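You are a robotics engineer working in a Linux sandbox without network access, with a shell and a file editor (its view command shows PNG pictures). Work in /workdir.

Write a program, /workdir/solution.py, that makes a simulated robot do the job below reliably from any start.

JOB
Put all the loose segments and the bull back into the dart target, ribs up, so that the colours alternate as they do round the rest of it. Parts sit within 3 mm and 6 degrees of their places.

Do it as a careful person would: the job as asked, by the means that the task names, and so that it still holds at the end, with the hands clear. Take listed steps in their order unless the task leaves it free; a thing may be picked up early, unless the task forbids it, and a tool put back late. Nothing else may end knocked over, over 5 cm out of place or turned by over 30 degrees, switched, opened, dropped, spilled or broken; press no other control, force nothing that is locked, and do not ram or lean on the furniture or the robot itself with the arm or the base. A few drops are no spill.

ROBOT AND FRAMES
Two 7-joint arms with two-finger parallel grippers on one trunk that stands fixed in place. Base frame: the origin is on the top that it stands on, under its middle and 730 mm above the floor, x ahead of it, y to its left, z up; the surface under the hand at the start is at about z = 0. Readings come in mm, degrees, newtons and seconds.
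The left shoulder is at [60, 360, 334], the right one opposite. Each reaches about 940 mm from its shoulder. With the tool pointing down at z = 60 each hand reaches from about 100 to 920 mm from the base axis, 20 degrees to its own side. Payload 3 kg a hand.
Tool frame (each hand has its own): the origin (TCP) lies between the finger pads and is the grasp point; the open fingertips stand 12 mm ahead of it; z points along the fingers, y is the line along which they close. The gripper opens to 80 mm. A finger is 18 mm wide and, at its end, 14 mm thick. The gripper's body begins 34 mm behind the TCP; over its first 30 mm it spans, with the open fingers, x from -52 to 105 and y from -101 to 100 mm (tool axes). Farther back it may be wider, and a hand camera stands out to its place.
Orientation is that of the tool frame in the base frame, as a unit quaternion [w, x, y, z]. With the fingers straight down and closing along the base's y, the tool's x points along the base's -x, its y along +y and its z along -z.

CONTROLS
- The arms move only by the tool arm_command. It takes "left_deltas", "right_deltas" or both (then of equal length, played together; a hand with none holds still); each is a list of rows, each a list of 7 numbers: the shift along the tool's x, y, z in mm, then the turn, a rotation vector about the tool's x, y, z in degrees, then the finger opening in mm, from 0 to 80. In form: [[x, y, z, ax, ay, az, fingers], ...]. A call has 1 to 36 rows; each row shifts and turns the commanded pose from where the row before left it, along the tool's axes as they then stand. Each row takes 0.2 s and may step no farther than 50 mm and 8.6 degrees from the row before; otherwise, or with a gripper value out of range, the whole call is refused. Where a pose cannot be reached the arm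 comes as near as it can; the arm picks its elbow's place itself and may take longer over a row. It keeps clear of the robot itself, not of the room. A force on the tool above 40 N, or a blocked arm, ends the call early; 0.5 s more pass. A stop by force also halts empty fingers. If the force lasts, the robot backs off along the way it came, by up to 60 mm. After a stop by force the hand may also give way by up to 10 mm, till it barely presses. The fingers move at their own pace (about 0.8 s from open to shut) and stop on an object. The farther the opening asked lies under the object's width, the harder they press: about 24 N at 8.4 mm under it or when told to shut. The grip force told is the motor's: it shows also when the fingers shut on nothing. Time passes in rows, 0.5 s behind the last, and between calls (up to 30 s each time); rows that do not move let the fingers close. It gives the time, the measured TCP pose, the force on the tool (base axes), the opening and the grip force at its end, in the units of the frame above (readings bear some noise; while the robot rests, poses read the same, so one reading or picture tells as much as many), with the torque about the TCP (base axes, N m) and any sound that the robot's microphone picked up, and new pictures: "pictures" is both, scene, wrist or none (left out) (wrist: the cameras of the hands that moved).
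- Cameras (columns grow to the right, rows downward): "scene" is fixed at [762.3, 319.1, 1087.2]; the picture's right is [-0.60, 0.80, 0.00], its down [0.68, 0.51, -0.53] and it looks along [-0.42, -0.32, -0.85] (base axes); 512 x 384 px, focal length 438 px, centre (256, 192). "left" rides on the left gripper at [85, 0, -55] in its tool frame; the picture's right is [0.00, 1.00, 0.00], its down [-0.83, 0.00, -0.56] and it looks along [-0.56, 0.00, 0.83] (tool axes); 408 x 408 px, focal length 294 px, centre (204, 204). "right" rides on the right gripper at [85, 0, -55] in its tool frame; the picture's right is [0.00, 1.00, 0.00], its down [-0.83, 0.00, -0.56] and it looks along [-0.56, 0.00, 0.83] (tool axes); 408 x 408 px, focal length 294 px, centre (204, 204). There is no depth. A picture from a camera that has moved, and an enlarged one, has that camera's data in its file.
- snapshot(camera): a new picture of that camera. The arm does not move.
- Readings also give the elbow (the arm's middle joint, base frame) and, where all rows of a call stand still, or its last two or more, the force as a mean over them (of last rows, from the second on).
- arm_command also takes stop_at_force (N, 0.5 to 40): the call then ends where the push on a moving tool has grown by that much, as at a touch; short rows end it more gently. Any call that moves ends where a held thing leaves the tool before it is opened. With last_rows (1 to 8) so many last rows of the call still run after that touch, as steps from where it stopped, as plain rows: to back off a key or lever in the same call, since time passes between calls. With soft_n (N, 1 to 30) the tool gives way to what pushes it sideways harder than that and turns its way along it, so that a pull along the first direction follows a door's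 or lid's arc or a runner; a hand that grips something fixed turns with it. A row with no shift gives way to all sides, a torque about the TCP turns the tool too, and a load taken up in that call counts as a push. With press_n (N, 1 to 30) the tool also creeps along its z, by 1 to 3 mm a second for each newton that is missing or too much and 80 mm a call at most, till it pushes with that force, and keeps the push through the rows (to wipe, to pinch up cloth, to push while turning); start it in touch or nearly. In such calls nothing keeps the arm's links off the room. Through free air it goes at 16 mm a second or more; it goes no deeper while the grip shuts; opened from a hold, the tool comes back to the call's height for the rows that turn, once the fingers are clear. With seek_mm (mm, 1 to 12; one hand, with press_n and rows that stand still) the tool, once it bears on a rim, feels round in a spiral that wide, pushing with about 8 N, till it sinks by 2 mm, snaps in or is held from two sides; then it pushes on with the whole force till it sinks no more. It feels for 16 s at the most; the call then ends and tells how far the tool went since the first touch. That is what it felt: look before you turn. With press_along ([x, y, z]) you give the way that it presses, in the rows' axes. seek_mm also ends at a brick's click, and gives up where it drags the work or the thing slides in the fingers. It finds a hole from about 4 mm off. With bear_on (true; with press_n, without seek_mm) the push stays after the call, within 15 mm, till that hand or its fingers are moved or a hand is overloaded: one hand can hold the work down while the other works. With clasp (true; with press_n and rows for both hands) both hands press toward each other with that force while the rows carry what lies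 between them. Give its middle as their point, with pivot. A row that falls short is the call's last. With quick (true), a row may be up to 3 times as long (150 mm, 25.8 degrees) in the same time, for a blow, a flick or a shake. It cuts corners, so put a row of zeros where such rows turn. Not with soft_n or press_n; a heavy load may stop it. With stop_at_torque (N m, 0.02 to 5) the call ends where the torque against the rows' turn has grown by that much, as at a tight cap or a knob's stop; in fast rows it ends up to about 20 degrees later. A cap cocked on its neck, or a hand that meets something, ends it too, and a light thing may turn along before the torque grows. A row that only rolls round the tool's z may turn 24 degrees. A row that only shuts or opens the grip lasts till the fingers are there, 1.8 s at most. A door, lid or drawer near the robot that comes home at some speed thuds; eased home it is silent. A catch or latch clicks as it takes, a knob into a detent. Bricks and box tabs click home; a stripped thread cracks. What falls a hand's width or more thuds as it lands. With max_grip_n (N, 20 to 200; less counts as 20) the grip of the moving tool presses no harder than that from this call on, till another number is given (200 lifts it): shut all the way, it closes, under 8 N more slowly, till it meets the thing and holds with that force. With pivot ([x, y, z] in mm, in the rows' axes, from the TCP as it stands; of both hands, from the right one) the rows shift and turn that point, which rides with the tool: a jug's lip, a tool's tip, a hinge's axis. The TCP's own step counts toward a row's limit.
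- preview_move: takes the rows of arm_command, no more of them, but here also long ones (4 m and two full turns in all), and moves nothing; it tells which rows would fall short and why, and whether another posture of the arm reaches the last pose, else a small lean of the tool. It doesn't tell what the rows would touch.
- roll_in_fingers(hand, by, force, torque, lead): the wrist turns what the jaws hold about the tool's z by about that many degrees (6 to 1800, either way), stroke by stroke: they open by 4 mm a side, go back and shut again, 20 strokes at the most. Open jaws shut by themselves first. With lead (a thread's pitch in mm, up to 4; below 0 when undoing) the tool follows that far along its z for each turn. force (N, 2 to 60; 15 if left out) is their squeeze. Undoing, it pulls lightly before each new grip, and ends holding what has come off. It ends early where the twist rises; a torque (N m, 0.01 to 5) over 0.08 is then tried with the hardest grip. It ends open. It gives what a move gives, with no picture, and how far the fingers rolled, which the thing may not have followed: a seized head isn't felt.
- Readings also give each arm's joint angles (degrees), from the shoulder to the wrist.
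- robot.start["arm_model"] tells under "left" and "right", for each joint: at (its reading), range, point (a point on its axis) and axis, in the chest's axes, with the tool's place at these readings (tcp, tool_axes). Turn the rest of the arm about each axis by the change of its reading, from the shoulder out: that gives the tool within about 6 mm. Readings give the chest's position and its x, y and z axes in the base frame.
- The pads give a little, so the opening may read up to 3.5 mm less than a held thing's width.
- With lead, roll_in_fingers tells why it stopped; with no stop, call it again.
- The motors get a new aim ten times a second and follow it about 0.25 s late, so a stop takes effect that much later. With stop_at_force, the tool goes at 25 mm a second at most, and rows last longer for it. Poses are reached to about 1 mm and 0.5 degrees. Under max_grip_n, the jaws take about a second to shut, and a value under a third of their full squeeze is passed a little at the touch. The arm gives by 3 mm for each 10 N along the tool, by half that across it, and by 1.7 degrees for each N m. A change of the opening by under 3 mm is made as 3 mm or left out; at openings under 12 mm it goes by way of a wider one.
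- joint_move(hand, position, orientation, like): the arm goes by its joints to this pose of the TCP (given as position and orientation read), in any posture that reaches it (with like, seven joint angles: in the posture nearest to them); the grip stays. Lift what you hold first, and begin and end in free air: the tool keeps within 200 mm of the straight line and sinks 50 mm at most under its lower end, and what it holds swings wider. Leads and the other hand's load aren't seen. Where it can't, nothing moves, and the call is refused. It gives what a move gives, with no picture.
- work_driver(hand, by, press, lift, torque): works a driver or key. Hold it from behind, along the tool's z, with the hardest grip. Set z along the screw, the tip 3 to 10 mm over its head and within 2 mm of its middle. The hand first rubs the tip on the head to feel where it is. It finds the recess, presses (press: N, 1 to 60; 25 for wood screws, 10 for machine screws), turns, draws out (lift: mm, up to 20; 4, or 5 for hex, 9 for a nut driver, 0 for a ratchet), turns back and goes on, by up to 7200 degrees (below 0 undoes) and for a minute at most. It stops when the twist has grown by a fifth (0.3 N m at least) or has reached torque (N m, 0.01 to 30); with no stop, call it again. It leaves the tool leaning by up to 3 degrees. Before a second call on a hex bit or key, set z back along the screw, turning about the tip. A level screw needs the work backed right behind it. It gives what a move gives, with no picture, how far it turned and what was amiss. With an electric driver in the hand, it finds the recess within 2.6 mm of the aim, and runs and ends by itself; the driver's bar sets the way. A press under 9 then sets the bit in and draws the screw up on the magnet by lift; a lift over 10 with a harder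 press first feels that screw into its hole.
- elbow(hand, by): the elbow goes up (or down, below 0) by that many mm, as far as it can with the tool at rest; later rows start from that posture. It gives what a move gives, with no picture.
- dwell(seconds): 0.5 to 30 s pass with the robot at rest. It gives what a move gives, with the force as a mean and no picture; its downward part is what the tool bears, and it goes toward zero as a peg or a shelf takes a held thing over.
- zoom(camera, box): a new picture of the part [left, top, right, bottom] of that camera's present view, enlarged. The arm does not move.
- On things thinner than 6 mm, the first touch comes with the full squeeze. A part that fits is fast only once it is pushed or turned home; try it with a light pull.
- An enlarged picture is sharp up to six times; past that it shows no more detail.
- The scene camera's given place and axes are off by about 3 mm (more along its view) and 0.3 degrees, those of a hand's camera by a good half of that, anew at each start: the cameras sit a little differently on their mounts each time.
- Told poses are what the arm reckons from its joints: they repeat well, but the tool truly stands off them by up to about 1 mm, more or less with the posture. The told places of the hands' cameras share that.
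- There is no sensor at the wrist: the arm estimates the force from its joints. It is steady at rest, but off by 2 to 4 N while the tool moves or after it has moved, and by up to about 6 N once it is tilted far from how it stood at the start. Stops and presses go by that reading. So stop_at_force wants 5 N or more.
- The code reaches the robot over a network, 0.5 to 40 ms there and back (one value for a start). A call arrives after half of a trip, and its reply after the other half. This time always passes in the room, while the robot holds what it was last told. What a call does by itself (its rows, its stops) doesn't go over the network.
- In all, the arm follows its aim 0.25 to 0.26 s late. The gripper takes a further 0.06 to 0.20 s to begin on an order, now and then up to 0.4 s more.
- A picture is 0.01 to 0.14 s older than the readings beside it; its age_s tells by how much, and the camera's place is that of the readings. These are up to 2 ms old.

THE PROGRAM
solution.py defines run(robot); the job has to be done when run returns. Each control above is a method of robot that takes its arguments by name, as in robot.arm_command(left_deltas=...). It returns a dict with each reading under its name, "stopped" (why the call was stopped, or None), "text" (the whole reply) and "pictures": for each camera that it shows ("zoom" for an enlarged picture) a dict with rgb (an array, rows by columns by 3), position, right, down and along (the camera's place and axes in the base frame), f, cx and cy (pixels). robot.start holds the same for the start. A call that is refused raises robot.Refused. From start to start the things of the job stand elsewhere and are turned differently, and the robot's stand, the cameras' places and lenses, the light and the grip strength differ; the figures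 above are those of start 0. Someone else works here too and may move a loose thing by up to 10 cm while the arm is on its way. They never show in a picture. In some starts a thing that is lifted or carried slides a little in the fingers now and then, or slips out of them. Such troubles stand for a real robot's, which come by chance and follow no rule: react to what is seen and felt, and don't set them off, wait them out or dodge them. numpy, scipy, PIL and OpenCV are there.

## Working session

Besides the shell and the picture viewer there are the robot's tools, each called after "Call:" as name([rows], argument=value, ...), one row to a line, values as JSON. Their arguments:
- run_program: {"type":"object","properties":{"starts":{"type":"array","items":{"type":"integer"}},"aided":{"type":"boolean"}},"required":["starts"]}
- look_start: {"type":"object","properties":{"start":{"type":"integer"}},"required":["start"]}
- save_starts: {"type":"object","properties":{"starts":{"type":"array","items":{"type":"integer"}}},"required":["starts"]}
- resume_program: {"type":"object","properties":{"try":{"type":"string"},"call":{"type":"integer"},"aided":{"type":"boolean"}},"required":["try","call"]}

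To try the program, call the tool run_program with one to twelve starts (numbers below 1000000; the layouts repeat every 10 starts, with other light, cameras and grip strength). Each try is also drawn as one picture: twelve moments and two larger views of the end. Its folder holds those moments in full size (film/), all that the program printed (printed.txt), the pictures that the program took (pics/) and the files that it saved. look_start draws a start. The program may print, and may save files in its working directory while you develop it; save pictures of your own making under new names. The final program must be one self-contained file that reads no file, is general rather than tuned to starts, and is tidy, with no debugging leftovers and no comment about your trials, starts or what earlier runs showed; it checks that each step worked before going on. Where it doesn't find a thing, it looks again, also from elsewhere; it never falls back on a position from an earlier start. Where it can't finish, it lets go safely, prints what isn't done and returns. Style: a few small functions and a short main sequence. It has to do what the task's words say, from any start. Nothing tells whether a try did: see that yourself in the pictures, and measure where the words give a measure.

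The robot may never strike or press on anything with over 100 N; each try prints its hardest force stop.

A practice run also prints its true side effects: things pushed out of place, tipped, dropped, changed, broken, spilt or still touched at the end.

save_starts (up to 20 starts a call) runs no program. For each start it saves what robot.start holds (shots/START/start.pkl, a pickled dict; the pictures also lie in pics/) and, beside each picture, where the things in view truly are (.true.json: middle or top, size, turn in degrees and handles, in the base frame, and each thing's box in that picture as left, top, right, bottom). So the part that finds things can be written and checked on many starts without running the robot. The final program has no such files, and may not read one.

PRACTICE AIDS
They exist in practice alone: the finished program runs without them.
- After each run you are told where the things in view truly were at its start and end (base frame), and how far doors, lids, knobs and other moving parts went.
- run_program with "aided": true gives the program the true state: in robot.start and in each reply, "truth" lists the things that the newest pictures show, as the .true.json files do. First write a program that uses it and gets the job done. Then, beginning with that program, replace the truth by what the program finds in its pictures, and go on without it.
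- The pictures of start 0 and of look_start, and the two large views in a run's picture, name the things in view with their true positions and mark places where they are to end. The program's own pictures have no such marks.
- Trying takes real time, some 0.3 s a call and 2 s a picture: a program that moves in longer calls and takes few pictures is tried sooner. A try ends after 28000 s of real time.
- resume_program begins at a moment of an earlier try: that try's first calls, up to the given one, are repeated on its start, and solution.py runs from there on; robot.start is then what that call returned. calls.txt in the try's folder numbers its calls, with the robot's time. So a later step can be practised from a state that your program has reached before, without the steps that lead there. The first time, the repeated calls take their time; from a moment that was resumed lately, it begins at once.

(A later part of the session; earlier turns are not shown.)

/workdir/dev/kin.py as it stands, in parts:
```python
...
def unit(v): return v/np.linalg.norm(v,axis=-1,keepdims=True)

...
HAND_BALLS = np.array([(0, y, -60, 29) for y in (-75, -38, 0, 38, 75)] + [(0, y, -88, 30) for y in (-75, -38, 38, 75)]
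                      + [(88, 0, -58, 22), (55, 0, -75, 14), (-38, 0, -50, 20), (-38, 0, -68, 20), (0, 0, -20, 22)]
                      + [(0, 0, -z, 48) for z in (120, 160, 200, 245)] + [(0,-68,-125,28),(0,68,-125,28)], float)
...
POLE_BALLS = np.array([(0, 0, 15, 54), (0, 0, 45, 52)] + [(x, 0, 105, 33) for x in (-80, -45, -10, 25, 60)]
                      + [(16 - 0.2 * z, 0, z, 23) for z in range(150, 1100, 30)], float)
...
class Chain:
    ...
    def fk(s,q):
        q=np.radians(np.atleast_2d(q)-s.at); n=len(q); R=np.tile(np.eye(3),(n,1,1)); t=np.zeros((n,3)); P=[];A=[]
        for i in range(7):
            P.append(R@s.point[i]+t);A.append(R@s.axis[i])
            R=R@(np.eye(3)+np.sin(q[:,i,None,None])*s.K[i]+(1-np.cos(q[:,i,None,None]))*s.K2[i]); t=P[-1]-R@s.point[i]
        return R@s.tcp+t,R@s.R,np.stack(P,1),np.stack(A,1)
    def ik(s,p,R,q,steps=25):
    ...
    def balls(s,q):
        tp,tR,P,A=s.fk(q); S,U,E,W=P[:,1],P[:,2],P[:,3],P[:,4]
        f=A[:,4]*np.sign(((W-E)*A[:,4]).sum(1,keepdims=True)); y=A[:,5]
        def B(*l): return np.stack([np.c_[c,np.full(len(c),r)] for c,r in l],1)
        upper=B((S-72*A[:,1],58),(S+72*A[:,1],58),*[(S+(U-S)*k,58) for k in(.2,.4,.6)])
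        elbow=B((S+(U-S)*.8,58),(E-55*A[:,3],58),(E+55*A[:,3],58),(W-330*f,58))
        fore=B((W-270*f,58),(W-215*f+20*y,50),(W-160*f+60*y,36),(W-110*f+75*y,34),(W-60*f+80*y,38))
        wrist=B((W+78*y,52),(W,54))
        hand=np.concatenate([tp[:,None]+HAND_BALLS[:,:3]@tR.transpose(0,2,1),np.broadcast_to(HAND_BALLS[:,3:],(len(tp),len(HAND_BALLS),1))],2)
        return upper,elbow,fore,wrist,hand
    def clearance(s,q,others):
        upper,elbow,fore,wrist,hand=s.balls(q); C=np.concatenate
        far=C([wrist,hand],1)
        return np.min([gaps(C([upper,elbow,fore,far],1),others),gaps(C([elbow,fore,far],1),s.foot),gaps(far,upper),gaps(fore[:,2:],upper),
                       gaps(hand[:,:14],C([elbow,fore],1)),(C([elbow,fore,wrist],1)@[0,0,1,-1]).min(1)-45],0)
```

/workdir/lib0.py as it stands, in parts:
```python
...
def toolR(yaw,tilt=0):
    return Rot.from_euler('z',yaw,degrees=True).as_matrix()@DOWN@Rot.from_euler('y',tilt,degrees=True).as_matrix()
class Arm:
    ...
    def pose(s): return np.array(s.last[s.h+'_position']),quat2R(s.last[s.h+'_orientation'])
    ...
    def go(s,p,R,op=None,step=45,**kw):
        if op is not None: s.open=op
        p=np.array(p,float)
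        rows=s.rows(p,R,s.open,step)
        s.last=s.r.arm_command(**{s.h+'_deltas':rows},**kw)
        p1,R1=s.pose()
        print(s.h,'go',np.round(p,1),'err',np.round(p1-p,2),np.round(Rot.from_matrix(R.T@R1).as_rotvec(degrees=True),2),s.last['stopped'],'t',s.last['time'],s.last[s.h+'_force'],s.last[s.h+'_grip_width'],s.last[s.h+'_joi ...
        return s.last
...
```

View /workdir/pics/a.png

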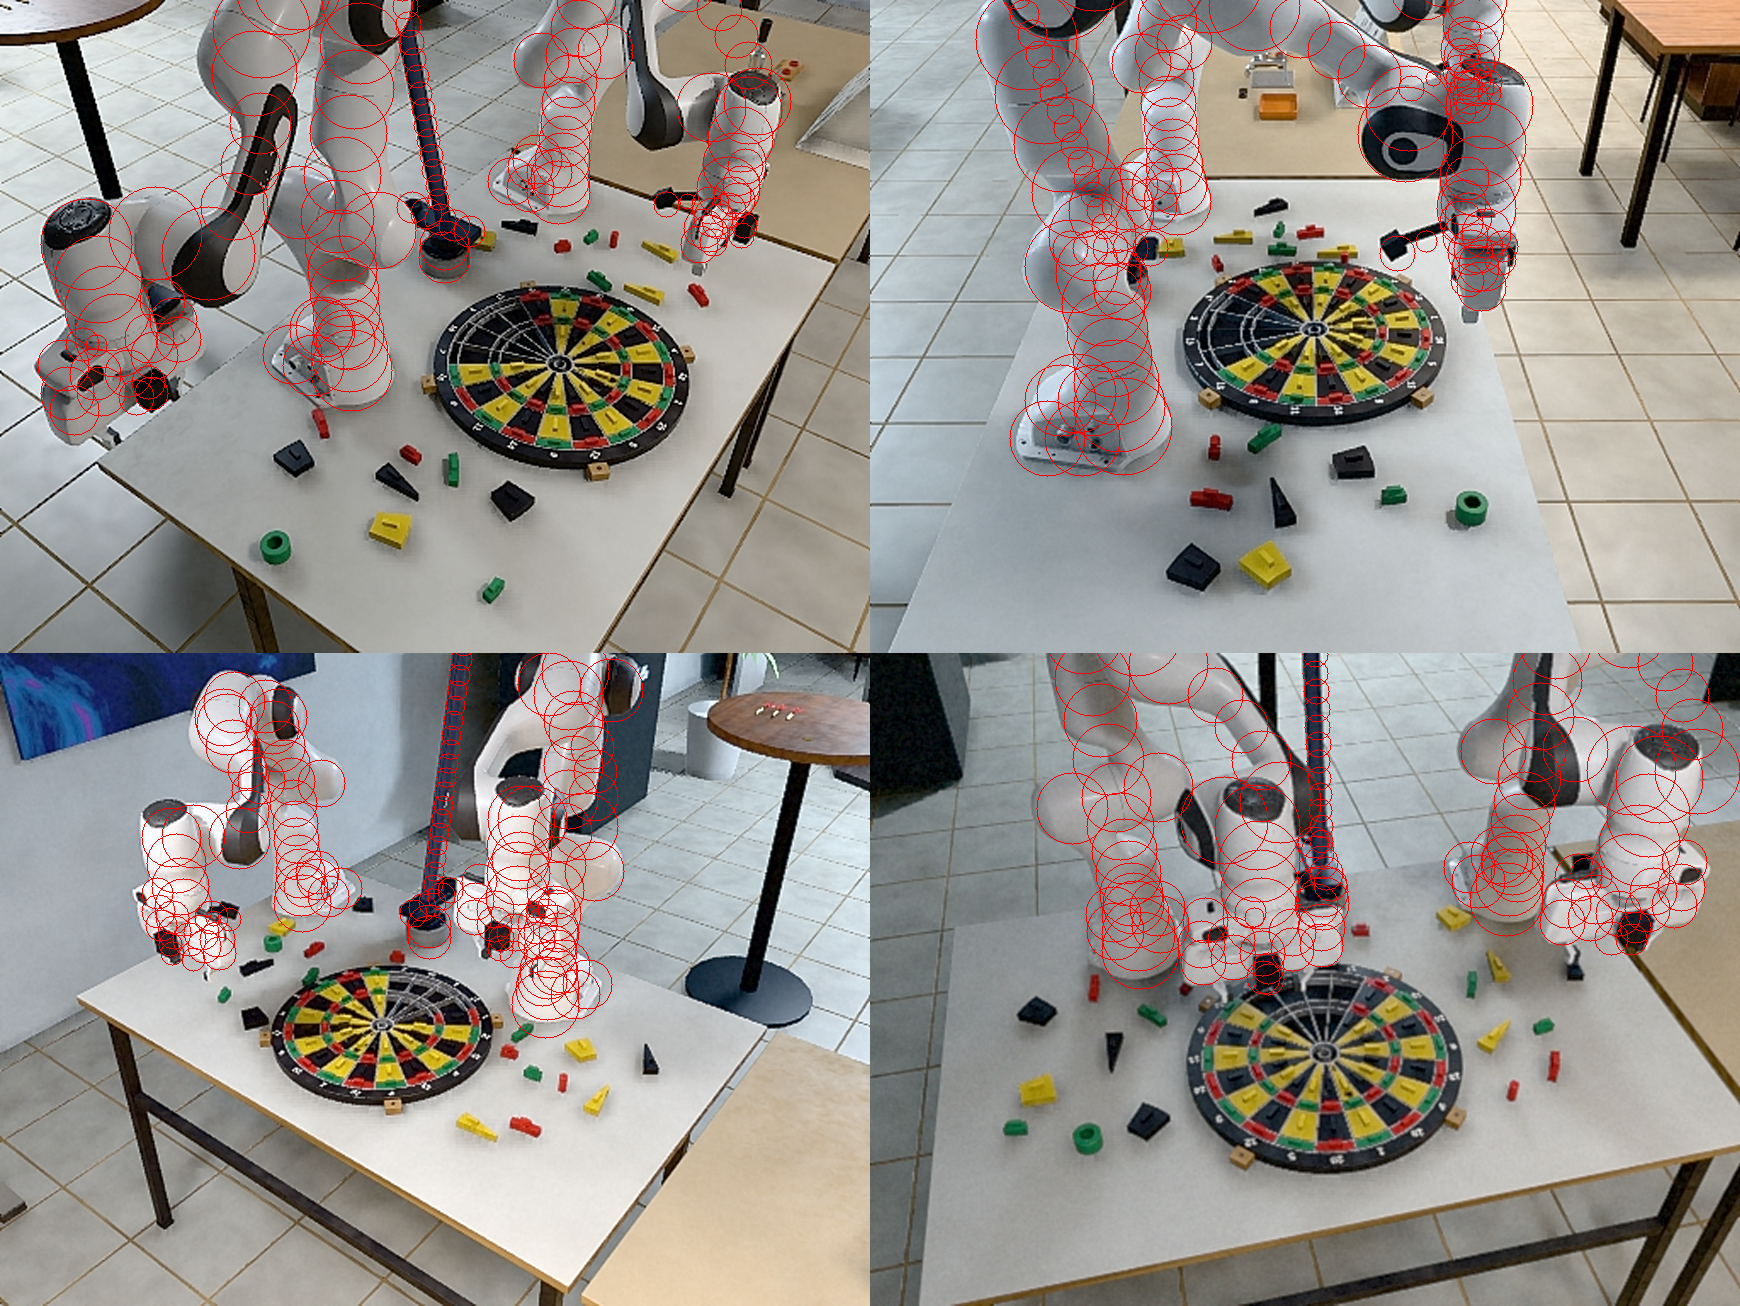

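```bash
cd /workdir; sed -i 's/y=A\[:,5\]$/y=A[:,5]*s.axis[0,2]/' dev/kin.py; cat > dev/reach.py <<'E'
import pickle,numpy as np,cv2,sys,re,json,time
np.set_printoptions(suppress=True,linewidth=200,precision=0)
sys.path[:0]=['.','dev']
from lib0 import toolR
from kin import *
d=pickle.load(open('shots/0/start.pkl','rb'))
ch={h:Chain(d,h) for h in('left','right')}
park={'left':[-30,-30,0,130,0,60,0],'right':[-30,-30,0,130,0,60,0]}
rng=np.random.default_rng(0)
def others(h):
    o='left' if h=='right' else 'right'
    return np.vstack([POLE_BALLS,ch[o].foot]+[b[0] for b in ch[o].balls(park[o])])
def best(h,p,R,up=50):
    c=ch[h]
    seeds=rng.uniform(*(c.range.T),(60,7)); seeds[:,3]=rng.uniform(80,170,60); seeds[:,5]=rng.uniform(20,110,60); seeds[:,4]*=.6
    q,ok=c.ik(p,R,seeds)
    q=q[ok]
    if not len(q): return -99,None
    q2,ok=c.ik(p+[0,0,up],R,q,8)
    q,q2=q[ok],q2[ok]
    if not len(q): return -99,None
    m=np.minimum(*[np.minimum(x-c.range[:,0],c.range[:,1]-x).min(1) for x in(q,q2)])
    cl=np.minimum(c.clearance(q,others(h)),c.clearance(q2,others(h)))
    sc=np.minimum(cl,m*5); i=sc.argmax()
    return sc[i],q[i]
if __name__=='__main__':
  for s in range(10):
    t=json.load(open(f'shots/{s}/pics/000_scene.true.json'))['things']
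    for k in t:
        c=np.array(k['centre']); dl,dr=np.hypot(*(c[:2]-[60,360])),np.hypot(*(c[:2]-[60,-360]))
        if min(dl,dr)>215 and np.hypot(*c[:2])>170: continue
        yaw=k['yaw']+(90 if k['name'][0] in 'nw' else 0)
        out=[]
        for h,dd in(('left',dl),('right',dr)):
            if dd>800: continue
            r={}
            for tilt in (0,20,35,-20):
                r[tilt]=[int(best(h,np.array([c[0],c[1],30.]),toolR(yaw+a,-tilt))[0]) for a in(0,180,90,270)]
                if max(r[tilt])>25: break
            out.append((h[0],int(dd),r))
        print(s,k['name'][:6],c[:2],out,flush=True)
E
time OMP_NUM_THREADS=1 python3 dev/reach.py
```

```text
0 short  [ 146. -476.] [('r', 144, {0: [-99, -99, -99, -99], 20: [3, -99, -99, 20], 35: [0, -99, -99, -35], -20: [-99, -99, -99, -99]})]
0 long r [ 239. -439.] [('r', 195, {0: [-99, 46, 29, 29]})]
0 narrow [232. 299.] [('l', 182, {0: [27, -99, -99, 18]}), ('r', 681, {0: [27, 27, 30, 13]})]
1 wide s [ 22. 111.] [('l', 251, {0: [6, -22, -21, -21], 20: [33, -35, -26, -18]}), ('r', 472, {0: [6, -22, -25, -21], 20: [18, -35, -26, -18], 35: [18, -31, -34, -10], -20: [-2, -3, -18, -26]})]
1 long r [  94. -483.] [('r', 127, {0: [-99, -99, -99, -99], 20: [-99, -99, 1, -99], 35: [-99, -99, -99, -99], -20: [-99, -99, -99, -99]})]
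1 short  [202. 250.] [('l', 179, {0: [-99, 10, -99, -99], 20: [-9, 27, -99, -99]}), ('r', 626, {0: [10, 10, 10, 10], 20: [5, 40, -59, 80]})]
1 narrow [ 57. 197.] [('l', 163, {0: [-99, -99, -99, -99], 20: [-11, -18, -99, -99], 35: [-99, -14, 4, -99], -20: [-15, -99, -99, -99]}), ('r', 557, {0: [1, 1, 2, -1], 20: [0, -21, 18, -36], 35: [0, -14, 47, -52]})]
1 short  [172. 184.] [('l', 208, {0: [45, -99, 45, 40]}), ('r', 555, {0: [31, 31, 31, 31]})]
1 wide s [ 113. -563.] [('r', 209, {0: [-99, 34, 37, 57]})]
2 wide s [114. 153.] [('l', 213, {0: [42, -99, 33, -99]}), ('r', 515, {0: [40, 40, 21, 40]})]
2 short  [ 251. -440.] [('r', 207, {0: [-99, 25, 43, -99]})]
2 narrow [219. 304.] [('l', 168, {0: [-99, -6, -99, -99], 20: [-99, 12, 24, -43], 35: [-99, 1, 17, -20], -20: [-99, -99, -99, 1]}), ('r', 682, {0: [17, 17, 17, 17], 20: [-48, 39, 49, -45]})]
2 short  [107.  40.] [('l', 323, {0: [-15, -15, -18, -18], 20: [-1, -45, 0, -47], 35: [8, -56, 8, -52], -20: [-45, -8, -47, -3]}), ('r', 402, {0: [-15, -15, -18, -18], 20: [-1, -45, 0, -46], 35: [8, -56, 8, -53], -20: [-45, -8, -47, -3]})]
3 wide s [ 74. 155.] [('l', 205, {0: [-99, 8, 20, 20], 20: [-99, -14, -6, -99], 35: [-99, 5, -99, -99], -20: [6, -99, 29, -99]}), ('r', 515, {0: [33, 16, 20, 20]})]
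3 short  [ 202. -412.] [('l', 784, {0: [-43, -43, -43, -43], 20: [-19, -99, -43, -21], 35: [-24, -99, -52, -99], -20: [-99, -19, -20, -42]}), ('r', 151, {0: [-99, -99, -99, -99], 20: [-22, 0, -99, -99], 35: [-24, 0, -99, 1], -20: [0, -26, 0, -99]})]
3 long r [ 204. -514.] [('r', 210, {0: [54, -99, 43, 49]})]
3 narrow [261. 316.] [('l', 205, {0: [47, 51, -99, -99]}), ('r', 705, {0: [28, 42, 41, 35]})]
4 wide s [116.  31.] [('l', 333, {0: [-28, -22, -37, -37], 20: [-34, -4, -17, -43], 35: [-50, 9, -3, -48], -20: [-34, -34, -44, -17]}), ('r', 394, {0: [-28, -22, -37, -37], 20: [-34, -4, -17, -44], 35: [-50, 9, -3, -48], -20: [-34, -34, -44, -17]})]
4 long r [ 200. -415.] [('l', 787, {0: [-45, -44, -44, -44], 20: [-34, -99, -99, -17], 35: [-71, -99, -99, -19], -20: [-99, -32, -17, -99]}), ('r', 150, {0: [-99, -99, -99, -99], 20: [-99, -99, -1, -17], 35: [-99, -8, 5, -99], -20: [-99, -99, -99, -99]})]
4 narrow [104. 218.] [('l', 148, {0: [-99, -28, -99, -99], 20: [-99, 2, -99, -99], 35: [-24, 0, 1, -99], -20: [-99, -99, -99, 3]}), ('r', 579, {0: [-25, -25, -25, -25], 20: [-21, 2, 34, -80]})]
4 wide s [  82. -546.] [('r', 187, {0: [23, -99, 10, 4], 20: [0, -4, 1, -99], 35: [15, 6, 18, -99], -20: [-5, 29, -99, 1]})]
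5 wide s [162. 512.] [('l', 183, {0: [32, -99, -99, -99]})]
5 long r [185. 388.] [('l', 128, {0: [-99, -99, -99, -99], 20: [-99, -99, -40, -14], 35: [-99, -34, -99, -99], -20: [-99, -99, -14, -99]}), ('r', 758, {0: [-54, -46, -46, -46], 20: [-47, -3, -40, -99], 35: [-64, 31, -42, -99]})]
5 short  [120.  10.] [('l', 355, {0: [-38, -38, -32, -26], 20: [-44, -19, -36, -7], 35: [-34, -5, -52, 6], -20: [-19, -44, -37, -36]}), ('r', 374, {0: [-38, -38, -32, -26], 20: [-44, -19, -36, -7], 35: [-34, -5, -52, 6], -20: [-19, -44, -37, -36]})]
5 wide s [ 180. -297.] [('l', 667, {0: [-21, -21, -21, -21], 20: [-80, 36, -47, -4]}), ('r', 135, {0: [-99, -99, -99, -99], 20: [-99, 11, -35, -99], 35: [-99, -29, -39, -99], -20: [-1, -99, -99, -99]})]
5 short  [256. 404.] [('l', 200, {0: [35, 31, 53, 29]}), ('r', 788, {0: [-8, -7, -8, -12], 20: [36, -99, -99, -10]})]
5 wide s [ -22. -215.] [('l', 580, {0: [-7, -7, -6, 15], 20: [-15, 0, -36, 31]}), ('r', 166, {0: [-99, -99, -99, -99], 20: [-99, -99, -99, -99], 35: [-22, 3, -99, 10], -20: [-99, -99, -99, -99]})]
6 short  [ 177. -340.] [('l', 709, {0: [-31, -31, -15, -30], 20: [-63, -13, -6, -74], 35: [-99, -2, 30, -54]}), ('r', 118, {0: [-99, -99, -99, -99], 20: [-99, -13, 6, -99], 35: [-99, -99, -99, -99], -20: [-99, -99, -99, -99]})]
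6 narrow [204. 298.] [('l', 156, {0: [-99, -99, -99, -99], 20: [-99, -99, 0, -10], 35: [-99, 4, 0, -99], -20: [-99, -99, -10, -2]}), ('r', 673, {0: [-12, 2, -7, -7], 20: [-63, 45, 0, -24]})]
6 short  [121.  71.] [('l', 295, {0: [-5, 12, -11, -11], 20: [-25, 26, -41, 10]}), ('r', 435, {0: [-5, 12, -11, -10], 20: [-26, 26, -41, 10]})]
6 wide s [ 121. -524.] [('r', 174, {0: [-99, -99, -99, -99], 20: [7, -99, -22, 8], 35: [35, -99, -6, 14]})]
7 wide s [ 61. 221.] [('l', 139, {0: [-99, -99, -99, -99], 20: [-99, 14, -99, -99], 35: [-99, -99, 0, -99], -20: [0, -99, -99, -2]}), ('r', 581, {0: [-21, -21, -21, -21], 20: [-29, 27, 4, -69]})]
7 short  [ 128. -485.] [('r', 142, {0: [-99, -99, -99, -99], 20: [-35, 4, -99, 12], 35: [-35, -99, -99, 13], -20: [4, -99, -99, -99]})]
7 narrow [ 46. 116.] [('l', 244, {0: [-44, -19, -21, 0], 20: [-23, -12, -40, -1], 35: [-26, -3, -27, -99], -20: [-99, -23, 0, 3]}), ('r', 476, {0: [-19, -19, -21, 23], 20: [-23, -12, -40, 11], 35: [-26, -3, -27, -12], -20: [-12, -23, 0, 3]})]
7 short  [98. 43.] [('l', 319, {0: [-32, -29, -36, -36], 20: [-38, -10, -18, -45], 35: [-50, 3, -4, -56], -20: [-36, -38, -45, -18]}), ('r', 404, {0: [-32, -29, -36, -36], 20: [-38, -10, -18, -45], 35: [-50, 3, -4, -56], -20: [-36, -38, -45, -18]})]
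8 narrow [246. 267.] [('l', 207, {0: [39, -99, -99, -99]}), ('r', 654, {0: [47, 47, 47, 47]})]
8 wide s [ 98. 238.] [('l', 127, {0: [-99, -99, -99, -99], 20: [-27, -37, 8, -99], 35: [-19, -34, -32, -99], -20: [-99, -27, -99, -15]}), ('r', 599, {0: [-45, -45, -45, -45], 20: [-27, -37, 27, -62]})]
8 short  [ 178. -285.] [('l', 655, {0: [-22, -22, -22, -22], 20: [-39, 1, -36, 40]}), ('r', 139, {0: [-35, -99, -99, -99], 20: [-36, 1, -99, -99], 35: [-37, -99, -99, 11], -20: [1, -99, -99, -99]})]
8 long r [ 145. -445.] [('r', 120, {0: [-99, -99, -99, -99], 20: [-99, -99, 4, -99], 35: [-99, -99, -99, -60], -20: [-99, -99, -99, 0]})]
8 long r [ 238. -353.] [('l', 734, {0: [-40, 3, 3, 3], 20: [-72, 54, -11, -14]}), ('r', 178, {0: [18, -99, -99, -99], 20: [-99, 16, 0, -30], 35: [-99, 10, 18, -8], -20: [-99, -99, -30, 20]})]
8 short  [99. 56.] [('l', 306, {0: [-18, -15, -29, -29], 20: [-29, 0, -8, -48], 35: [-46, 14, 5, -49], -20: [-25, -29, -48, -8]}), ('r', 417, {0: [-18, -15, -29, -29], 20: [-29, 0, -8, -48], 35: [-46, 14, 5, -49], -20: [-25, -29, -48, -8]})]
9 wide s [145.  17.] [('l', 353, {0: [-14, -14, 5, -2], 20: [7, -44, 20, -18], 35: [22, -57, 32, -38]}), ('r', 386, {0: [-14, -14, 5, -2], 20: [7, -44, 20, -18], 35: [22, -57, 32, -38]})]
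9 narrow [231. 297.] [('l', 182, {0: [10, -99, 22, 2], 20: [0, -99, 0, 1], 35: [24, -99, 0, 6], -20: [-99, 0, 1, 0]}), ('r', 678, {0: [29, -37, 22, 22]})]
real	0m18.236s
user	0m17.675s
sys	0m0.544s
```

```bash
cd /workdir; cat >> dev/kin.py <<'E'

def dot(a,b): return (a*b).sum(-1)
def spin(axis,angle):
    K=np.cross(np.eye(3),np.asarray(axis,float)[...,None,:]); a=np.asarray(angle)[...,None,None]
    return np.eye(3)+np.sin(a)*K+(1-np.cos(a))*(K@K)
def apply(R,v): return (R@np.asarray(v)[...,None])[...,0]
def back(R): return np.swapaxes(R,-1,-2)
def turn(axis,a,b): return np.arctan2(dot(np.cross(a,b),axis),dot(a,b)-dot(a,axis)*dot(b,axis))
def turns_for(axis,v,w,c,sign):
    k=dot(v,axis)*dot(w,axis); x=(c-k)/(np.hypot(dot(v,w)-k,dot(np.cross(v,w),axis))+1e-12)
    return turn(axis,v,w)+sign*np.arccos(np.where(abs(x)<=1,x,np.nan))
def postures(s,p,R,step=4):
    a=s.axis; S,E,W0=s.point[1],s.point[3],s.point[4]
    q7,b1,b2=[g.ravel() for g in np.meshgrid(np.arange(*s.range[6],step),[-1,1],[-1,1])]
    t7=np.radians(q7-s.at[6]); G=R@s.R.T; G6=G@spin(a[6],-t7)
    W=p+G@(s.point[6]-s.tcp)+G6@(W0-s.point[6])-S
    t4=turns_for(a[3],W0-E,S-E,(dot(W0-E,W0-E)+dot(S-E,S-E)-dot(W,W))/2,-1)
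    R4=spin(a[3],t4); n0,n=unit(R4@(W0-E)+E-S),unit(W); k=unit(np.cross(n0,n))
    Rs=spin(k,turn(k,n0,n)); Rs=spin(n,turns_for(n,apply(Rs,R4@a[4]),G6@a[5],0,b1))@Rs
    t2=turns_for(a[1],a[2],a[0],Rs@a[2]@a[0],b2); R2=spin(a[1],t2)
    t1=turn(a[0],R2@a[2],Rs@a[2]); t3=turn(a[2],a[1],back(spin(a[0],t1)@R2)@Rs@a[1])
    Rw=back(Rs@R4)@G6; t5=turn(a[4],a[5],Rw@a[5]); t6=turn(a[5],a[4],back(spin(a[4],t5))@Rw@a[4])
    mid=s.range.mean(1)
    return (np.degrees(np.c_[t1,t2,t3,t4,t5,t6,t7])+s.at-mid+180)%360-180+mid
Chain.postures=postures
E
cat > dev/t.py <<'E'
import pickle,numpy as np,sys,time
np.set_printoptions(suppress=True,linewidth=200,precision=2)
sys.path[:0]=['.','dev']
from lib0 import toolR
from kin import *
for s in (0,1,5):
  d=pickle.load(open(f'shots/{s}/start.pkl','rb'))
  for h in('left','right'):
    c=Chain(d,h); p=np.array([400,0,30.]);R=toolR(40,-20)
    t=time.time();q=c.postures(p,R); t=time.time()-t
    ok=((q>c.range[:,0])&(q<c.range[:,1])).all(1); tp,tR,_,_=c.fk(q[ok]); print(h,t,ok.sum(),np.isfinite(q).all(1).sum(),abs(tp-p).max(),abs(tR-R).max(),q[ok][:1])
E
python3 dev/t.py
cat lib0.py > solution.py; cat >> solution.py <<'E'
import re
def run(robot):
    L=Arm(robot,'left');Rr=Arm(robot,'right')
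    L.go([300,650,400],toolR(45))
    out=[]
    def jm(p,R,like=None):
        q=Rot.from_matrix(R).as_quat(); t0=Rr.last['time']
        try:
            Rr.last=robot.joint_move(hand='right',position=list(map(float,p)),orientation=[float(q[3]),*map(float,q[:3])],**({'like':like} if like is not None else {}))
        except robot.Refused as e:
            print('refused',e); return False
        print('jm',p,Rr.pose()[0],Rr.last['right_joint angles'],Rr.last['time']-t0,Rr.last['stopped']); return True
    Rr.go([450,-300,200],toolR(0),op=30)
    for tgt,st in(([0,0,35],[330,20,35]),([60,360,35],[300,100,35]),([0,0,35],[130,180,35]),([60,360,35],[60,150,35])):
      for yaw,tilt in((0,0),(90,0),(45,0),(180,-30),(180,-50),(-90,0)):
        az=np.degrees(np.arctan2(tgt[1]-st[1],tgt[0]-st[0]))
        R=toolR(az+yaw,-tilt if yaw==0 else tilt)
        if not jm(np.array(st)+[0,0,40],R): continue
        p0,R0=Rr.pose(); d=np.array(tgt,float)-st; n=int(np.linalg.norm(d)/10)
        rows=[[*map(float,R0.T@[0,0,-40]),0,0,0,30]]+[[*map(float,R0.T@d/n),0,0,0,30]]*n
        r=robot.preview_move(right_deltas=rows)
        txt=str({k:v for k,v in r.items() if k not in('truth','text','pictures','stopped')})
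        print(tgt,st,yaw,tilt,txt[:400])
        out.append((p0,R0,d/n,Rr.last['right_joint angles'],txt))
    pickle.dump(out,open('e4.pkl','wb'))
E
```

```text
left 0.0017130374908447266 34 176 0.1351523541242159 1.5369596259584561e-06 [[-50.41 -78.03 111.83 128.94  77.26  51.71  51.  ]]
right 0.0014193058013916016 130 328 0.07406941919088794 1.184986250341379e-06 [[ 15.84  42.41  43.73 132.45  75.31 -30.86 -73.  ]]
left 0.0015015602111816406 34 176 0.08067928850601902 9.353763863240161e-06 [[-50.39 -77.96 111.81 128.97  77.22  51.69  51.  ]]
right 0.0013954639434814453 130 328 0.10852719098056696 8.921443482807508e-06 [[ 15.89  42.34  43.71 132.47  75.37 -30.81 -73.  ]]
left 0.0015180110931396484 34 176 0.07333348437714449 2.1292020347618568e-05 [[-50.37 -78.05 111.78 128.94  77.27  51.77  51.  ]]
right 0.0013628005981445312 130 328 0.08879082089652002 1.8261876583449514e-05 [[ 15.79  42.4   43.8  132.49  75.32 -30.91 -73.  ]]
```

Call:
run_program(starts=[0])

```text
start 0: the program ran to its end; ended at 69 s after 46 calls; force stops 2, the hardest at 40 N; side effects: none; picture: runs/006_start0/film.png
truly, at the start (base frame, mm): narrow segment middle [393.0, 293.0, 13.0], turned -33.0 degrees; short ring segment middle [527.0, -621.0, 13.0], turned 63.0 degrees; wide segment middle [138.0, 152.0, 13.0], turned 94.0 degrees; long ring segment middle [309.0, 91.0, 13.0], turned 7.0 degrees; narrow segment middle [373.0, -590.0, 13.0], turned 116.0 degrees; short ring segment middle [146.0, -476.0, 13.0], turned 172.0 degrees; wide segment middle [515.0, -446.0, 13.0], turned -132.0 degrees; long ring segment middle [239.0, -439.0, 13.0], turned -22.0 degrees; narrow segment middle [531.0, 67.0, 13.0], turned 116.0 degrees; short ring segment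 middle [433.0, 195.0, 13.0], turned -78.0 degrees; wide segment middle [320.0, -684.0, 13.0], turned -115.0 degrees; long ring segment middle [405.0, -503.0, 13.0], turned 34.0 degrees; narrow segment middle [232.0, 299.0, 13.0], turned -44.0 degrees; short ring segment middle [240.0, 117.0, 13.0], turned 70.0 degrees; wide segment middle [191.0, -670.0, 13.0], turned -159.0 degrees; long ring segment middle [516.0, 135.0, 13.0], turned -174.0 degrees
truly, at the end (base frame, mm): narrow segment middle [393.0, 293.0, 13.0], turned -33.0 degrees; short ring segment middle [527.0, -621.0, 13.0], turned 63.0 degrees; wide segment middle [141.0, 163.0, 13.0], turned 84.0 degrees; long ring segment middle [309.0, 91.0, 13.0], turned 7.0 degrees; narrow segment middle [373.0, -590.0, 13.0], turned 116.0 degrees; short ring segment middle [146.0, -476.0, 13.0], turned 172.0 degrees; wide segment middle [515.0, -446.0, 13.0], turned -132.0 degrees; long ring segment middle [239.0, -439.0, 13.0], turned -22.0 degrees; narrow segment middle [531.0, 67.0, 13.0], turned 116.0 degrees; short ring segment middle [433.0, 195.0, 13.0], turned -78.0 degrees; wide segment middle [320.0, -684.0, 13.0], turned -115.0 degrees; long ring segment middle [405.0, -503.0, 13.0], turned 34.0 degrees; narrow segment middle [232.0, 299.0, 13.0], turned -44.0 degrees; short ring segment middle [263.0, 196.0, 13.0], turned 72.0 degrees; wide segment middle [191.0, -670.0, 13.0], turned -159.0 degrees; long ring segment middle [516.0, 135.0, 13.0], turned -174.0 degrees
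; nothing moved
jm [130 180  75] [181.2 170.6  32.6] [70.5, 31.7, 6.6, 124.3, -25.6, 28.0, -154.7] 2.1000000000000014 stopped (right hand): the force on the tool passed its limit at 40 N (the readings are from after the stop); the commanded pose is now the measured one
[0, 0, 35] [130, 180, 35] 180 -30 {'right hand would fall short': "row 17, 18, 19, 20, 21, 22, 23 (row 17: the arm would meet the robot's body; short by 10.0 mm and 0.0 degrees; no clear posture reaches the last pose from here)"}
refused it found no way there; nothing moved
jm [130 180  75] [130.1 179.8  74.4] [102.6, 26.5, -18.6, 127.4, 17.5, 28.5, -73.6] 2.700000000000003 None
[0, 0, 35] [130, 180, 35] -90 0 {'right hand would fall short': "row 10, 11, 12, 13, 14, 15, 16, 17, 18, 19, 20, 21, 22, 23 (row 10: the arm would meet the robot's body; short by 8.0 mm and 0.0 degrees; no clear posture reaches the last pose from here)"}
jm [ 60 150  75] [ 60.4 150.3  74.6] [46.1, 28.7, 40.1, 132.5, -38.2, 30.5, 26.6] 3.0999999999999943 None
[60, 360, 35] [60, 150, 35] 0 0 {'right hand would fall short': 'row 5, 6, 7, 8, 9, 10, 11, 12, 13, 14, 15, 16, 17, 18, 19, 20, 21, 22 (row 5: the arm would meet the other arm; short by 4.0 mm and 0.0 degrees; no clear posture reaches the last pose from here)'}
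jm [ 60 150  75] [ 59.8 149.2  74.7] [32.3, 37.2, 53.6, 131.0, -52.8, 37.5, -54.1] 2.6000000000000014 None
[60, 360, 35] [60, 150, 35] 90 0 {'right hand would fall short': "row 2, 3, 4, 5, 6, 7, 8, 9, 10, 11, 12, 13, 14, 15, 16, 17, 18, 19, 20, 21, 22 (row 2: the arm would meet the robot's body; short by 4.0 mm and 0.0 degrees; no clear posture reaches the last pose from here)"}
jm [ 60 150  75] [ 60.  149.7  75.1] [37.4, 33.2, 48.4, 131.8, -46.6, 34.0, -12.9] 1.6999999999999957 None
[60, 360, 35] [60, 150, 35] 45 0 {'right hand would fall short': 'row 5, 6, 7, 8, 9, 10, 11, 12, 13, 14, 15, 16, 17, 18, 19, 20, 21, 22 (row 5: the arm would meet the other arm; short by 9.0 mm and 0.0 degrees; no clear posture reaches the last pose from here)'}
refused it found no way there; nothing moved
refused it found no way there; nothing moved
jm [ 60 150  75] [ 59.8 150.4  75.1] [44.8, 29.2, 41.3, 132.5, -38.9, 30.7, 117.3] 3.9000000000000057 None
[60, 360, 35] [60, 150, 35] -90 0 {'right hand would fall short': "row 2, 3, 4, 5, 6, 7, 8, 9, 10, 11, 12, 13, 14, 15, 16, 17, 18, 19, 20, 21, 22 (row 2: the arm would meet the robot's body; short by 8.0 mm and 0.0 degrees; no clear posture reaches the last pose from here)"}
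```

```bash
cd /workdir; cut -c1-200 runs/006_start0/printed.txt | head -32 | sed 's/\(row [0-9]*\), [0-9, ]*/\1../'; cat > dev/t.py <<'E'
import pickle,numpy as np,sys,time,re
np.set_printoptions(suppress=True,linewidth=200,precision=0)
sys.path[:0]=['.','dev']
from lib0 import toolR
from kin import *
d=pickle.load(open('shots/0/start.pkl','rb')); c=Chain(d,'right'); l=Chain(d,'left')
for p0,R0,dd,q,txt in pickle.load(open('runs/006_start0/e4.pkl','rb')):
    m=re.search(r'\(row (\d+): (.*?); short by ([\d.]+)',txt)
    if not m: print(txt);continue
    n=int(m[1]); sh=float(m[3])
    p=p0+[0,0,-40]+dd*(n-1)-unit(dd)*sh if n>1 else p0+[0,0,-40+sh]
    q1,ok=c.ik(p,R0,q)
    B=np.vstack([b[0] for b in c.balls(q1)]); O=np.vstack([POLE_BALLS,l.foot])
    G=np.linalg.norm(B[:,None,:3]-O[None,:,:3],axis=2)-B[:,None,3]-O[None,:,3]; i,j=np.unravel_index(G.argmin(),G.shape)
    print(n,m[2][-14:],p,'gap',round(G.min()),'ball',HAND_BALLS[i-16] if i>=16 else i,O[j])
E
python3 dev/t.py
```

```text
left go [300. 650. 400.] err [-0.4 -0.4 -0.8] [ 0.3  -0.12  0.23] None t 3.8 [-0.1, -1.0, -0.3] 80.0 [-16.9, -37.8, -27.5, 140.1, -16.8, 75.0, 10.0]
right go [ 450. -300.  200.] err [-0.4 -0.2 -0.2] [0. 0. 0.] None t 5.3 [1.8, -1.0, 0.2] 30.4 [2.3, -13.6, 6.8, 155.8, 2.5, 37.7, 6.9]
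jm [330  20  75] [329.8  19.7  75. ] [-4.5, 29.6, 52.7, 139.8, -50.0, 31.2, -93.6] 3.1000000000000005 None
[0, 0, 35] [330, 20, 35] 0 0 {'right hand would fall short': "row 26..(row 26: the arm would meet the robot's body; short by 6.0 mm and 0.0 degrees; no clear posture rea
jm [330  20  75] [330.2  19.7  74.9] [-25.1, 60.4, 73.8, 136.4, -78.6, 58.4, -169.8] 2.5 None
[0, 0, 35] [330, 20, 35] 90 0 {'right hand would fall short': "row 21..(row 21: the arm would meet the robot's body; short by 4.0 mm and 0.0 degrees;
jm [330  20  75] [330.2  20.5  75.2] [2.1, 25.7, 46.5, 140.6, -42.4, 27.6, -143.7] 1.6999999999999993 None
[0, 0, 35] [330, 20, 35] 45 0 {'right hand would fall short': "row 27..(row 27: the arm would meet the robot's body; short by 10.0 mm and 0.0 degrees; no clear posture reach
jm [330  20  75] [330.2  19.6  75.5] [-55.1, -37.5, 128.8, 149.4, 35.9, -1.8, 42.6] 5.1 None
[0, 0, 35] [330, 20, 35] 180 -30 {'right hand would fall short': "row 16..(row 16: the arm would meet the robot's body; short by 
jm [330  20  75] [330.1  20.5  75.2] [-58.5, -33.8, 122.5, 142.0, -94.5, 18.3, -197.8] 6.400000000000002 None
[0, 0, 35] [330, 20, 35] 180 -50 {'right hand would fall short': "row 12..(row 12: the arm would meet the robot's
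jm [330  20  75] [329.8  20.3  75.4] [46.7, 16.4, 7.0, 143.4, -5.0, 20.4, -35.3] 4.599999999999998 None
[0, 0, 35] [330, 20, 35] -90 0 {'right hand would fall short': "row 21..(row 21: the arm would meet the robot's body; short by 4.0 mm and 0.0 degrees
jm [300 100  75] [299.9 100.7  74.5] [33.5, 25.2, 26.5, 131.9, -24.3, 27.8, -53.4] 1.3000000000000007 None
[60, 360, 35] [300, 100, 35] 0 0 {'right hand would fall short': 'row 21..(row 21: the arm would meet the other arm; short by 6.0 mm and 0.0 
jm [300 100  75] [300.1 100.9  74.7] [13.7, 32.6, 45.3, 130.2, -44.0, 33.7, -130.0] 2.6000000000000014 None
[60, 360, 35] [300, 100, 35] 90 0 {'right hand would fall short': "row 16..(row 16: the arm would meet the robot's body; 
jm [300 100  75] [300.1 100.6  74.5] [44.1, 23.3, 16.7, 132.6, -15.0, 25.9, -104.7] 1.6000000000000014 None
[60, 360, 35] [300, 100, 35] 45 0 {'right hand would fall short': "row 19..(row 19: the arm would meet the robot's body; short by 6.0
jm [300 100  75] [299.8 100.3  74.9] [36.5, 33.0, 34.2, 119.6, -52.6, 61.7, -206.1] 3.0999999999999943 None
[60, 360, 35] [300, 100, 35] 180 -30 {'right hand would fall short': 'row 14..(row 14: the arm would meet the oth
jm [300 100  75] [300.1 100.2  75. ] [25.0, 58.2, 59.4, 108.2, -76.7, 103.0, -194.2] 1.7000000000000028 None
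[60, 360, 35] [300, 100, 35] 180 -50 {'right hand would fall short': "row 6..(row 6:
jm [300 100  75] [299.8  99.9  74.8] [23.9, 27.7, 35.3, 131.5, -33.1, 29.4, 43.1] 6.299999999999997 None
[60, 360, 35] [300, 100, 35] -90 0 {'right hand would fall short': "row 16..(row 16: the arm would meet the robot's body;
jm [130 180  75] [130.2 180.1  75.1] [102.0, 26.3, -18.1, 127.4, 17.1, 28.6, -163.5] 5.600000000000001 None
[0, 0, 35] [130, 180, 35] 0 0 {'right hand would fall short': "row 15..(row 15: the arm would meet the robot's body; short by 5.0 mm and 0.0 degrees; no clear posture re
jm [130 180  75] [184.7 170.7  31.6] [65.3, 32.8, 11.4, 122.4, -26.1, 31.8, -176.2] 2.0 stopped (right hand): the force on the tool passed its limit at 40 N (the readings are from after the stop); the
[0, 0, 35] [130, 180, 35] 90 0 {'right hand would fall short': "row 14..(row 14: the arm would meet the robot's body; short by 10.0 mm and 0.0 degrees; no clear post
refused it found no way there; nothing moved
jm [130 180  75] [181.2 170.6  32.6] [70.5, 31.7, 6.6, 124.3, -25.6, 28.0, -154.7] 2.1000000000000014 stopped (right hand): the force on the tool passed its limit at 40 N (the readings are from after 
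26 e robot's body [86.  5. 35.] gap -40 ball [-38.   0. -68.  20.] [ 60.   0. 105.  33.]
21 e robot's body [134.   8.  35.] gap -51 ball [  0. -75. -60.  29.] [ 60.   0. 105.  33.]
27 e robot's body [80.  5. 35.] gap -39 ball [  0.   0. -60.  29.] [ 60.   0. 105.  33.]
16 e robot's body [184.  11.  36.] gap -39 ball 14 [-14.   0. 150.  23.]
12 e robot's body [230.  14.  35.] gap -22 ball [   0.    0. -160.   48.] [ 60.   0. 105.  33.]
21 e robot's body [134.   8.  35.] gap -52 ball [  0.  75. -60.  29.] [ 60.   0. 105.  33.]
21  the other arm [167. 245.  34.] gap 36 ball [-38.   0. -50.  20.] [ 60. 360.  50.  68.]
16 e robot's body [200. 209.  35.] gap 40 ball [  0. -75. -60.  29.] [ 60. 360.  95.  62.]
19 e robot's body [181. 230.  34.] gap 44 ball [  0. -75. -60.  29.] [ 60. 360.  95.  62.]
14  the other arm [217. 190.  35.] gap 6 ball [   0.    0. -245.   48.] [ 60. 360. 230.  57.]
6 e robot's body [269. 134.  35.] gap 15 ball [   0.    0. -245.   48.] [ 60. 360. 185.  57.]
16 e robot's body [201. 207.  35.] gap 42 ball [  0.  75. -60.  29.] [ 60. 360.  95.  62.]
15 e robot's body [50. 70. 35.] gap -59 ball 14 [-32.   0. 240.  23.]
14 e robot's body [114.  72.  -8.] gap -2 ball [  0. -75. -60.  29.] [ 0.  0. 45. 52.]
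17 e robot's body [93. 48. -7.] gap -23 ball [   0.    0. -120.   48.] [ 60.   0. 105.  33.]
10 e robot's body [ 82. 113.  34.] gap -21 ball 12 [-50.   0. 330.  23.]
5  the other arm [ 60. 186.  35.] gap 23 ball 14 [-32.   0. 240.  23.]
2 e robot's body [ 60. 155.  35.] gap 19 ball [  0.  75. -60.  29.] [ 60.   0. 105.  33.]
5  the other arm [ 60. 181.  35.] gap 26 ball 14 [-32.   0. 240.  23.]
2 e robot's body [ 60. 152.  35.] gap 1 ball 14 [-32.   0. 240.  23.]
```

```bash
cd /workdir; cat lib0.py dev/kin.py > solution.py; cat >> solution.py <<'E'
def run(robot):
    np.set_printoptions(precision=2,suppress=True,linewidth=200)
    L=Arm(robot,'left');A=Arm(robot,'right'); c=Chain(robot.start,'right')
    L.go([330,480,420],toolR(20))
    def jm(p,R,j7):
        q=c.postures(np.array(p,float),R,1); q=q[((q>c.range[:,0])&(q<c.range[:,1])).all(1)]
        q0=np.array(A.last['right_joint angles']); q0[6]=j7 if j7 is not None else q0[6]
        like=q[np.linalg.norm(q-q0,axis=1).argmin()]
        o=Rot.from_matrix(R).as_quat(); t0=A.last['time']
        A.last=robot.joint_move(hand='right',position=list(map(float,p)),orientation=[float(o[3]),*map(float,o[:3])],like=list(map(float,like)))
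        print('jm',A.pose()[0]-p,like,np.array(A.last['right_joint angles'])-like,round(A.last['time']-t0,2),A.last['stopped'])
    for p,yaw,j7 in(([400,-200,150],0,None),([300,-200,150],-20,-20),([240,-240,150],0,-30)):
        R=toolR(yaw); jm(p,R,j7); cmd=np.array(p,float)
        for d,n in (([0,0,0],1),([0,0,50],2),([0,0,0],2),([.3,0,0],1),([.3,0,0],1),([0,.3,0],1),([-.3,0,0],1),([0,-.6,0],1),([1,1,0],1),([0,0,10],1),([0,0,3],1),([0,0,3],3),([0,0,10],4),([0,0,-70],2)):
            t0=A.last['time']
            A.last=robot.arm_command(right_deltas=[[*[x/n for x in d],0,0,0,30]]*n); cmd=cmd+R@d
            p1,R1=A.pose()
            print('  ',d,R.T@(p1-cmd),Rot.from_matrix(R.T@R1).as_rotvec(degrees=True),A.last['right_force'],round(A.last['time']-t0,2),A.last['right_joint angles'])
    # touch the wall tops and the table
    print(A.last['text']); print(A.last['right_orientation'])
    for p in ([295,-191,50],[225,-191,50],[330,-191,50],[470,-520,30],[300,-480,30]):
        A.go([*A.pose()[0][:2],110],toolR(0),op=0); A.go([*p[:2],110],toolR(0)); A.go(p,toolR(0))
        A.last=robot.arm_command(right_deltas=[[0,0,2,0,0,0,0]]*15,stop_at_force=5); print(A.last['right_position'],A.last['right_force'],A.last['stopped'],A.last['right_grip_width'])
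E
```

```text
(no output)
```

Call:
run_program(starts=[0])

```text
start 0: the program ran to its end; ended at 77 s after 66 calls; force stops 0; side effects: none; picture: runs/007_start0/film.png
truly, at the start (base frame, mm): narrow segment middle [393.0, 293.0, 13.0], turned -33.0 degrees; short ring segment middle [527.0, -621.0, 13.0], turned 63.0 degrees; wide segment middle [138.0, 152.0, 13.0], turned 94.0 degrees; long ring segment middle [309.0, 91.0, 13.0], turned 7.0 degrees; narrow segment middle [373.0, -590.0, 13.0], turned 116.0 degrees; short ring segment middle [146.0, -476.0, 13.0], turned 172.0 degrees; wide segment middle [515.0, -446.0, 13.0], turned -132.0 degrees; long ring segment middle [239.0, -439.0, 13.0], turned -22.0 degrees; narrow segment middle [531.0, 67.0, 13.0], turned 116.0 degrees; short ring segment middle [433.0, 195.0, 13.0], turned -78.0 degrees; wide segment middle [320.0, -684.0, 13.0], turned -115.0 degrees; long ring segment middle [405.0, -503.0, 13.0], turned 34.0 degrees; narrow segment middle [232.0, 299.0, 13.0], turned -44.0 degrees; short ring segment middle [240.0, 117.0, 13.0], turned 70.0 degrees; wide segment middle [191.0, -670.0, 13.0], turned -159.0 degrees; long ring segment middle [516.0, 135.0, 13.0], turned -174.0 degrees
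truly, at the end (base frame, mm): narrow segment middle [393.0, 293.0, 13.0], turned -33.0 degrees; short ring segment middle [527.0, -621.0, 13.0], turned 63.0 degrees; wide segment middle [138.0, 152.0, 13.0], turned 94.0 degrees; long ring segment middle [309.0, 91.0, 13.0], turned 7.0 degrees; narrow segment middle [373.0, -590.0, 13.0], turned 116.0 degrees; short ring segment middle [146.0, -476.0, 13.0], turned 172.0 degrees; wide segment middle [515.0, -446.0, 13.0], turned -132.0 degrees; long ring segment middle [239.0, -439.0, 13.0], turned -22.0 degrees; narrow segment middle [531.0, 67.0, 13.0], turned 116.0 degrees; short ring segment middle [433.0, 195.0, 13.0], turned -78.0 degrees; long ring segment middle [405.0, -503.0, 13.0], turned 34.0 degrees; narrow segment middle [232.0, 299.0, 13.0], turned -44.0 degrees; short ring segment middle [240.0, 117.0, 13.0], turned 70.0 degrees; long ring segment middle [516.0, 135.0, 13.0], turned -174.0 degrees; bull ring middle [569.0, -536.0, 13.0], turned 28.0 degrees; bull plug middle [386.0, 218.0, 18.0], turned 80.0 degrees
2.1]
right go [ 225. -191.  110.] err [-0.3 -0.4 -0.4] [-0.11  0.23  0.23] None t 54.1 [1.2, -0.1, -0.7] 0.0 [-26.9, 15.9, 84.0, 158.0, 141.2, -25.5, -87.0]
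right go [ 225. -191.   50.] err [0.4 0.2 0. ] [-0.23  0.23 -0.11] None t 55.1 [0.7, 0.0, 0.0] 0.0 [12.3, 17.2, 49.0, 161.8, 117.4, -14.3, -58.1]
[225.3, -190.8, 34.5] [1.3, -0.9, 3.2] stopped in row 10 (right hand): the force on the tool changed by as much as was asked; the commanded pose now lies on the row's line, as far along as the tool got 0.0
right go [ 225.3 -190.8  110. ] err [ 0.   0.2 -0.2] [-0.11  0.    0.  ] None t 59.2 [1.6, -1.0, -0.2] 0.0 [-26.6, 15.8, 84.0, 157.9, 141.0, -25.5, -86.7]
right go [ 330. -191.  110.] err [ 0.4 -0.5 -0.2] [-0.11  0.34  0.  ] None t 60.3 [0.9, -1.7, 0.5] 0.0 [-19.5, 24.2, 61.8, 142.4, 138.8, -32.8, -103.6]
right go [ 330. -191.   50.] err [0.  0.1 0.5] [0.23 0.   0.11] None t 61.2 [2.0, -1.4, 0.0] 0.0 [-3.6, 29.1, 46.9, 143.8, 125.0, -25.9, -88.3]
[330.3, -191.3, 34.5] [1.0, 0.6, 0.3] stopped in row 10 (right hand): the force on the tool changed by as much as was asked; the commanded pose now lies on the row's line, as far along as the tool got 0.0
right go [ 330.3 -191.3  110. ] err [-1.4  0.1 -0.7] [ 0.11 -0.34 -0.11] None t 64.7 [2.0, 0.4, -0.9] 0.0 [-20.0, 24.2, 63.1, 143.3, 136.7, -32.7, -100.8]
right go [ 470. -520.  110.] err [-32.6  72.1  -2.4] [-0.11 -0.69  0.  ] None t 66.7 [0.1, -0.1, -0.7] 0.0 [-31.8, 23.8, 23.0, 125.6, 163.5, -32.7, -176.7]
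right go [ 470. -520.   30.] err [-0.1 -0.1 -0.3] [-0.11  0.    0.  ] None t 67.8 [1.8, -0.1, -0.4] 0.0 [-39.3, 41.4, 25.2, 112.7, 148.7, -32.8, -172.8]
[469.9, -520.7, 12.6] [1.5, 0.3, 0.2] stopped in row 11 (right hand): the force on the tool changed by as much as was asked; the commanded pose now lies on the row's line, as far along as the tool got 0.0
right go [ 469.9 -520.7  110. ] err [ -0.7   1.  -53.9] [ 0.34 -0.46  0.46] None t 71.6 [0.7, -0.1, -0.3] 0.0 [-31.9, 36.1, 14.9, 112.9, 163.2, -32.6, -185.2]
right go [ 300. -480.  110.] err [-0.2 -0.7  0.2] [ 0.23 -0.23 -0.11] None t 73.1 [1.2, -0.2, -0.6] 0.0 [-71.4, 11.2, 51.1, 149.6, 158.3, -24.6, -181.1]
right go [ 300. -480.   30.] err [0.1 0.3 0.8] [-0.34  0.34 -0.34] None t 74.1 [1.7, -0.1, 0.5] 0.0 [-42.4, 22.4, 27.2, 150.8, 134.0, -13.6, -152.0]
[299.8, -480.3, 12.5] [0.3, 0.5, 2.2] stopped in row 11 (right hand): the force on the tool changed by as much as was asked; the commanded pose now lies on the row's line, as far along as the tool got 0.0
```

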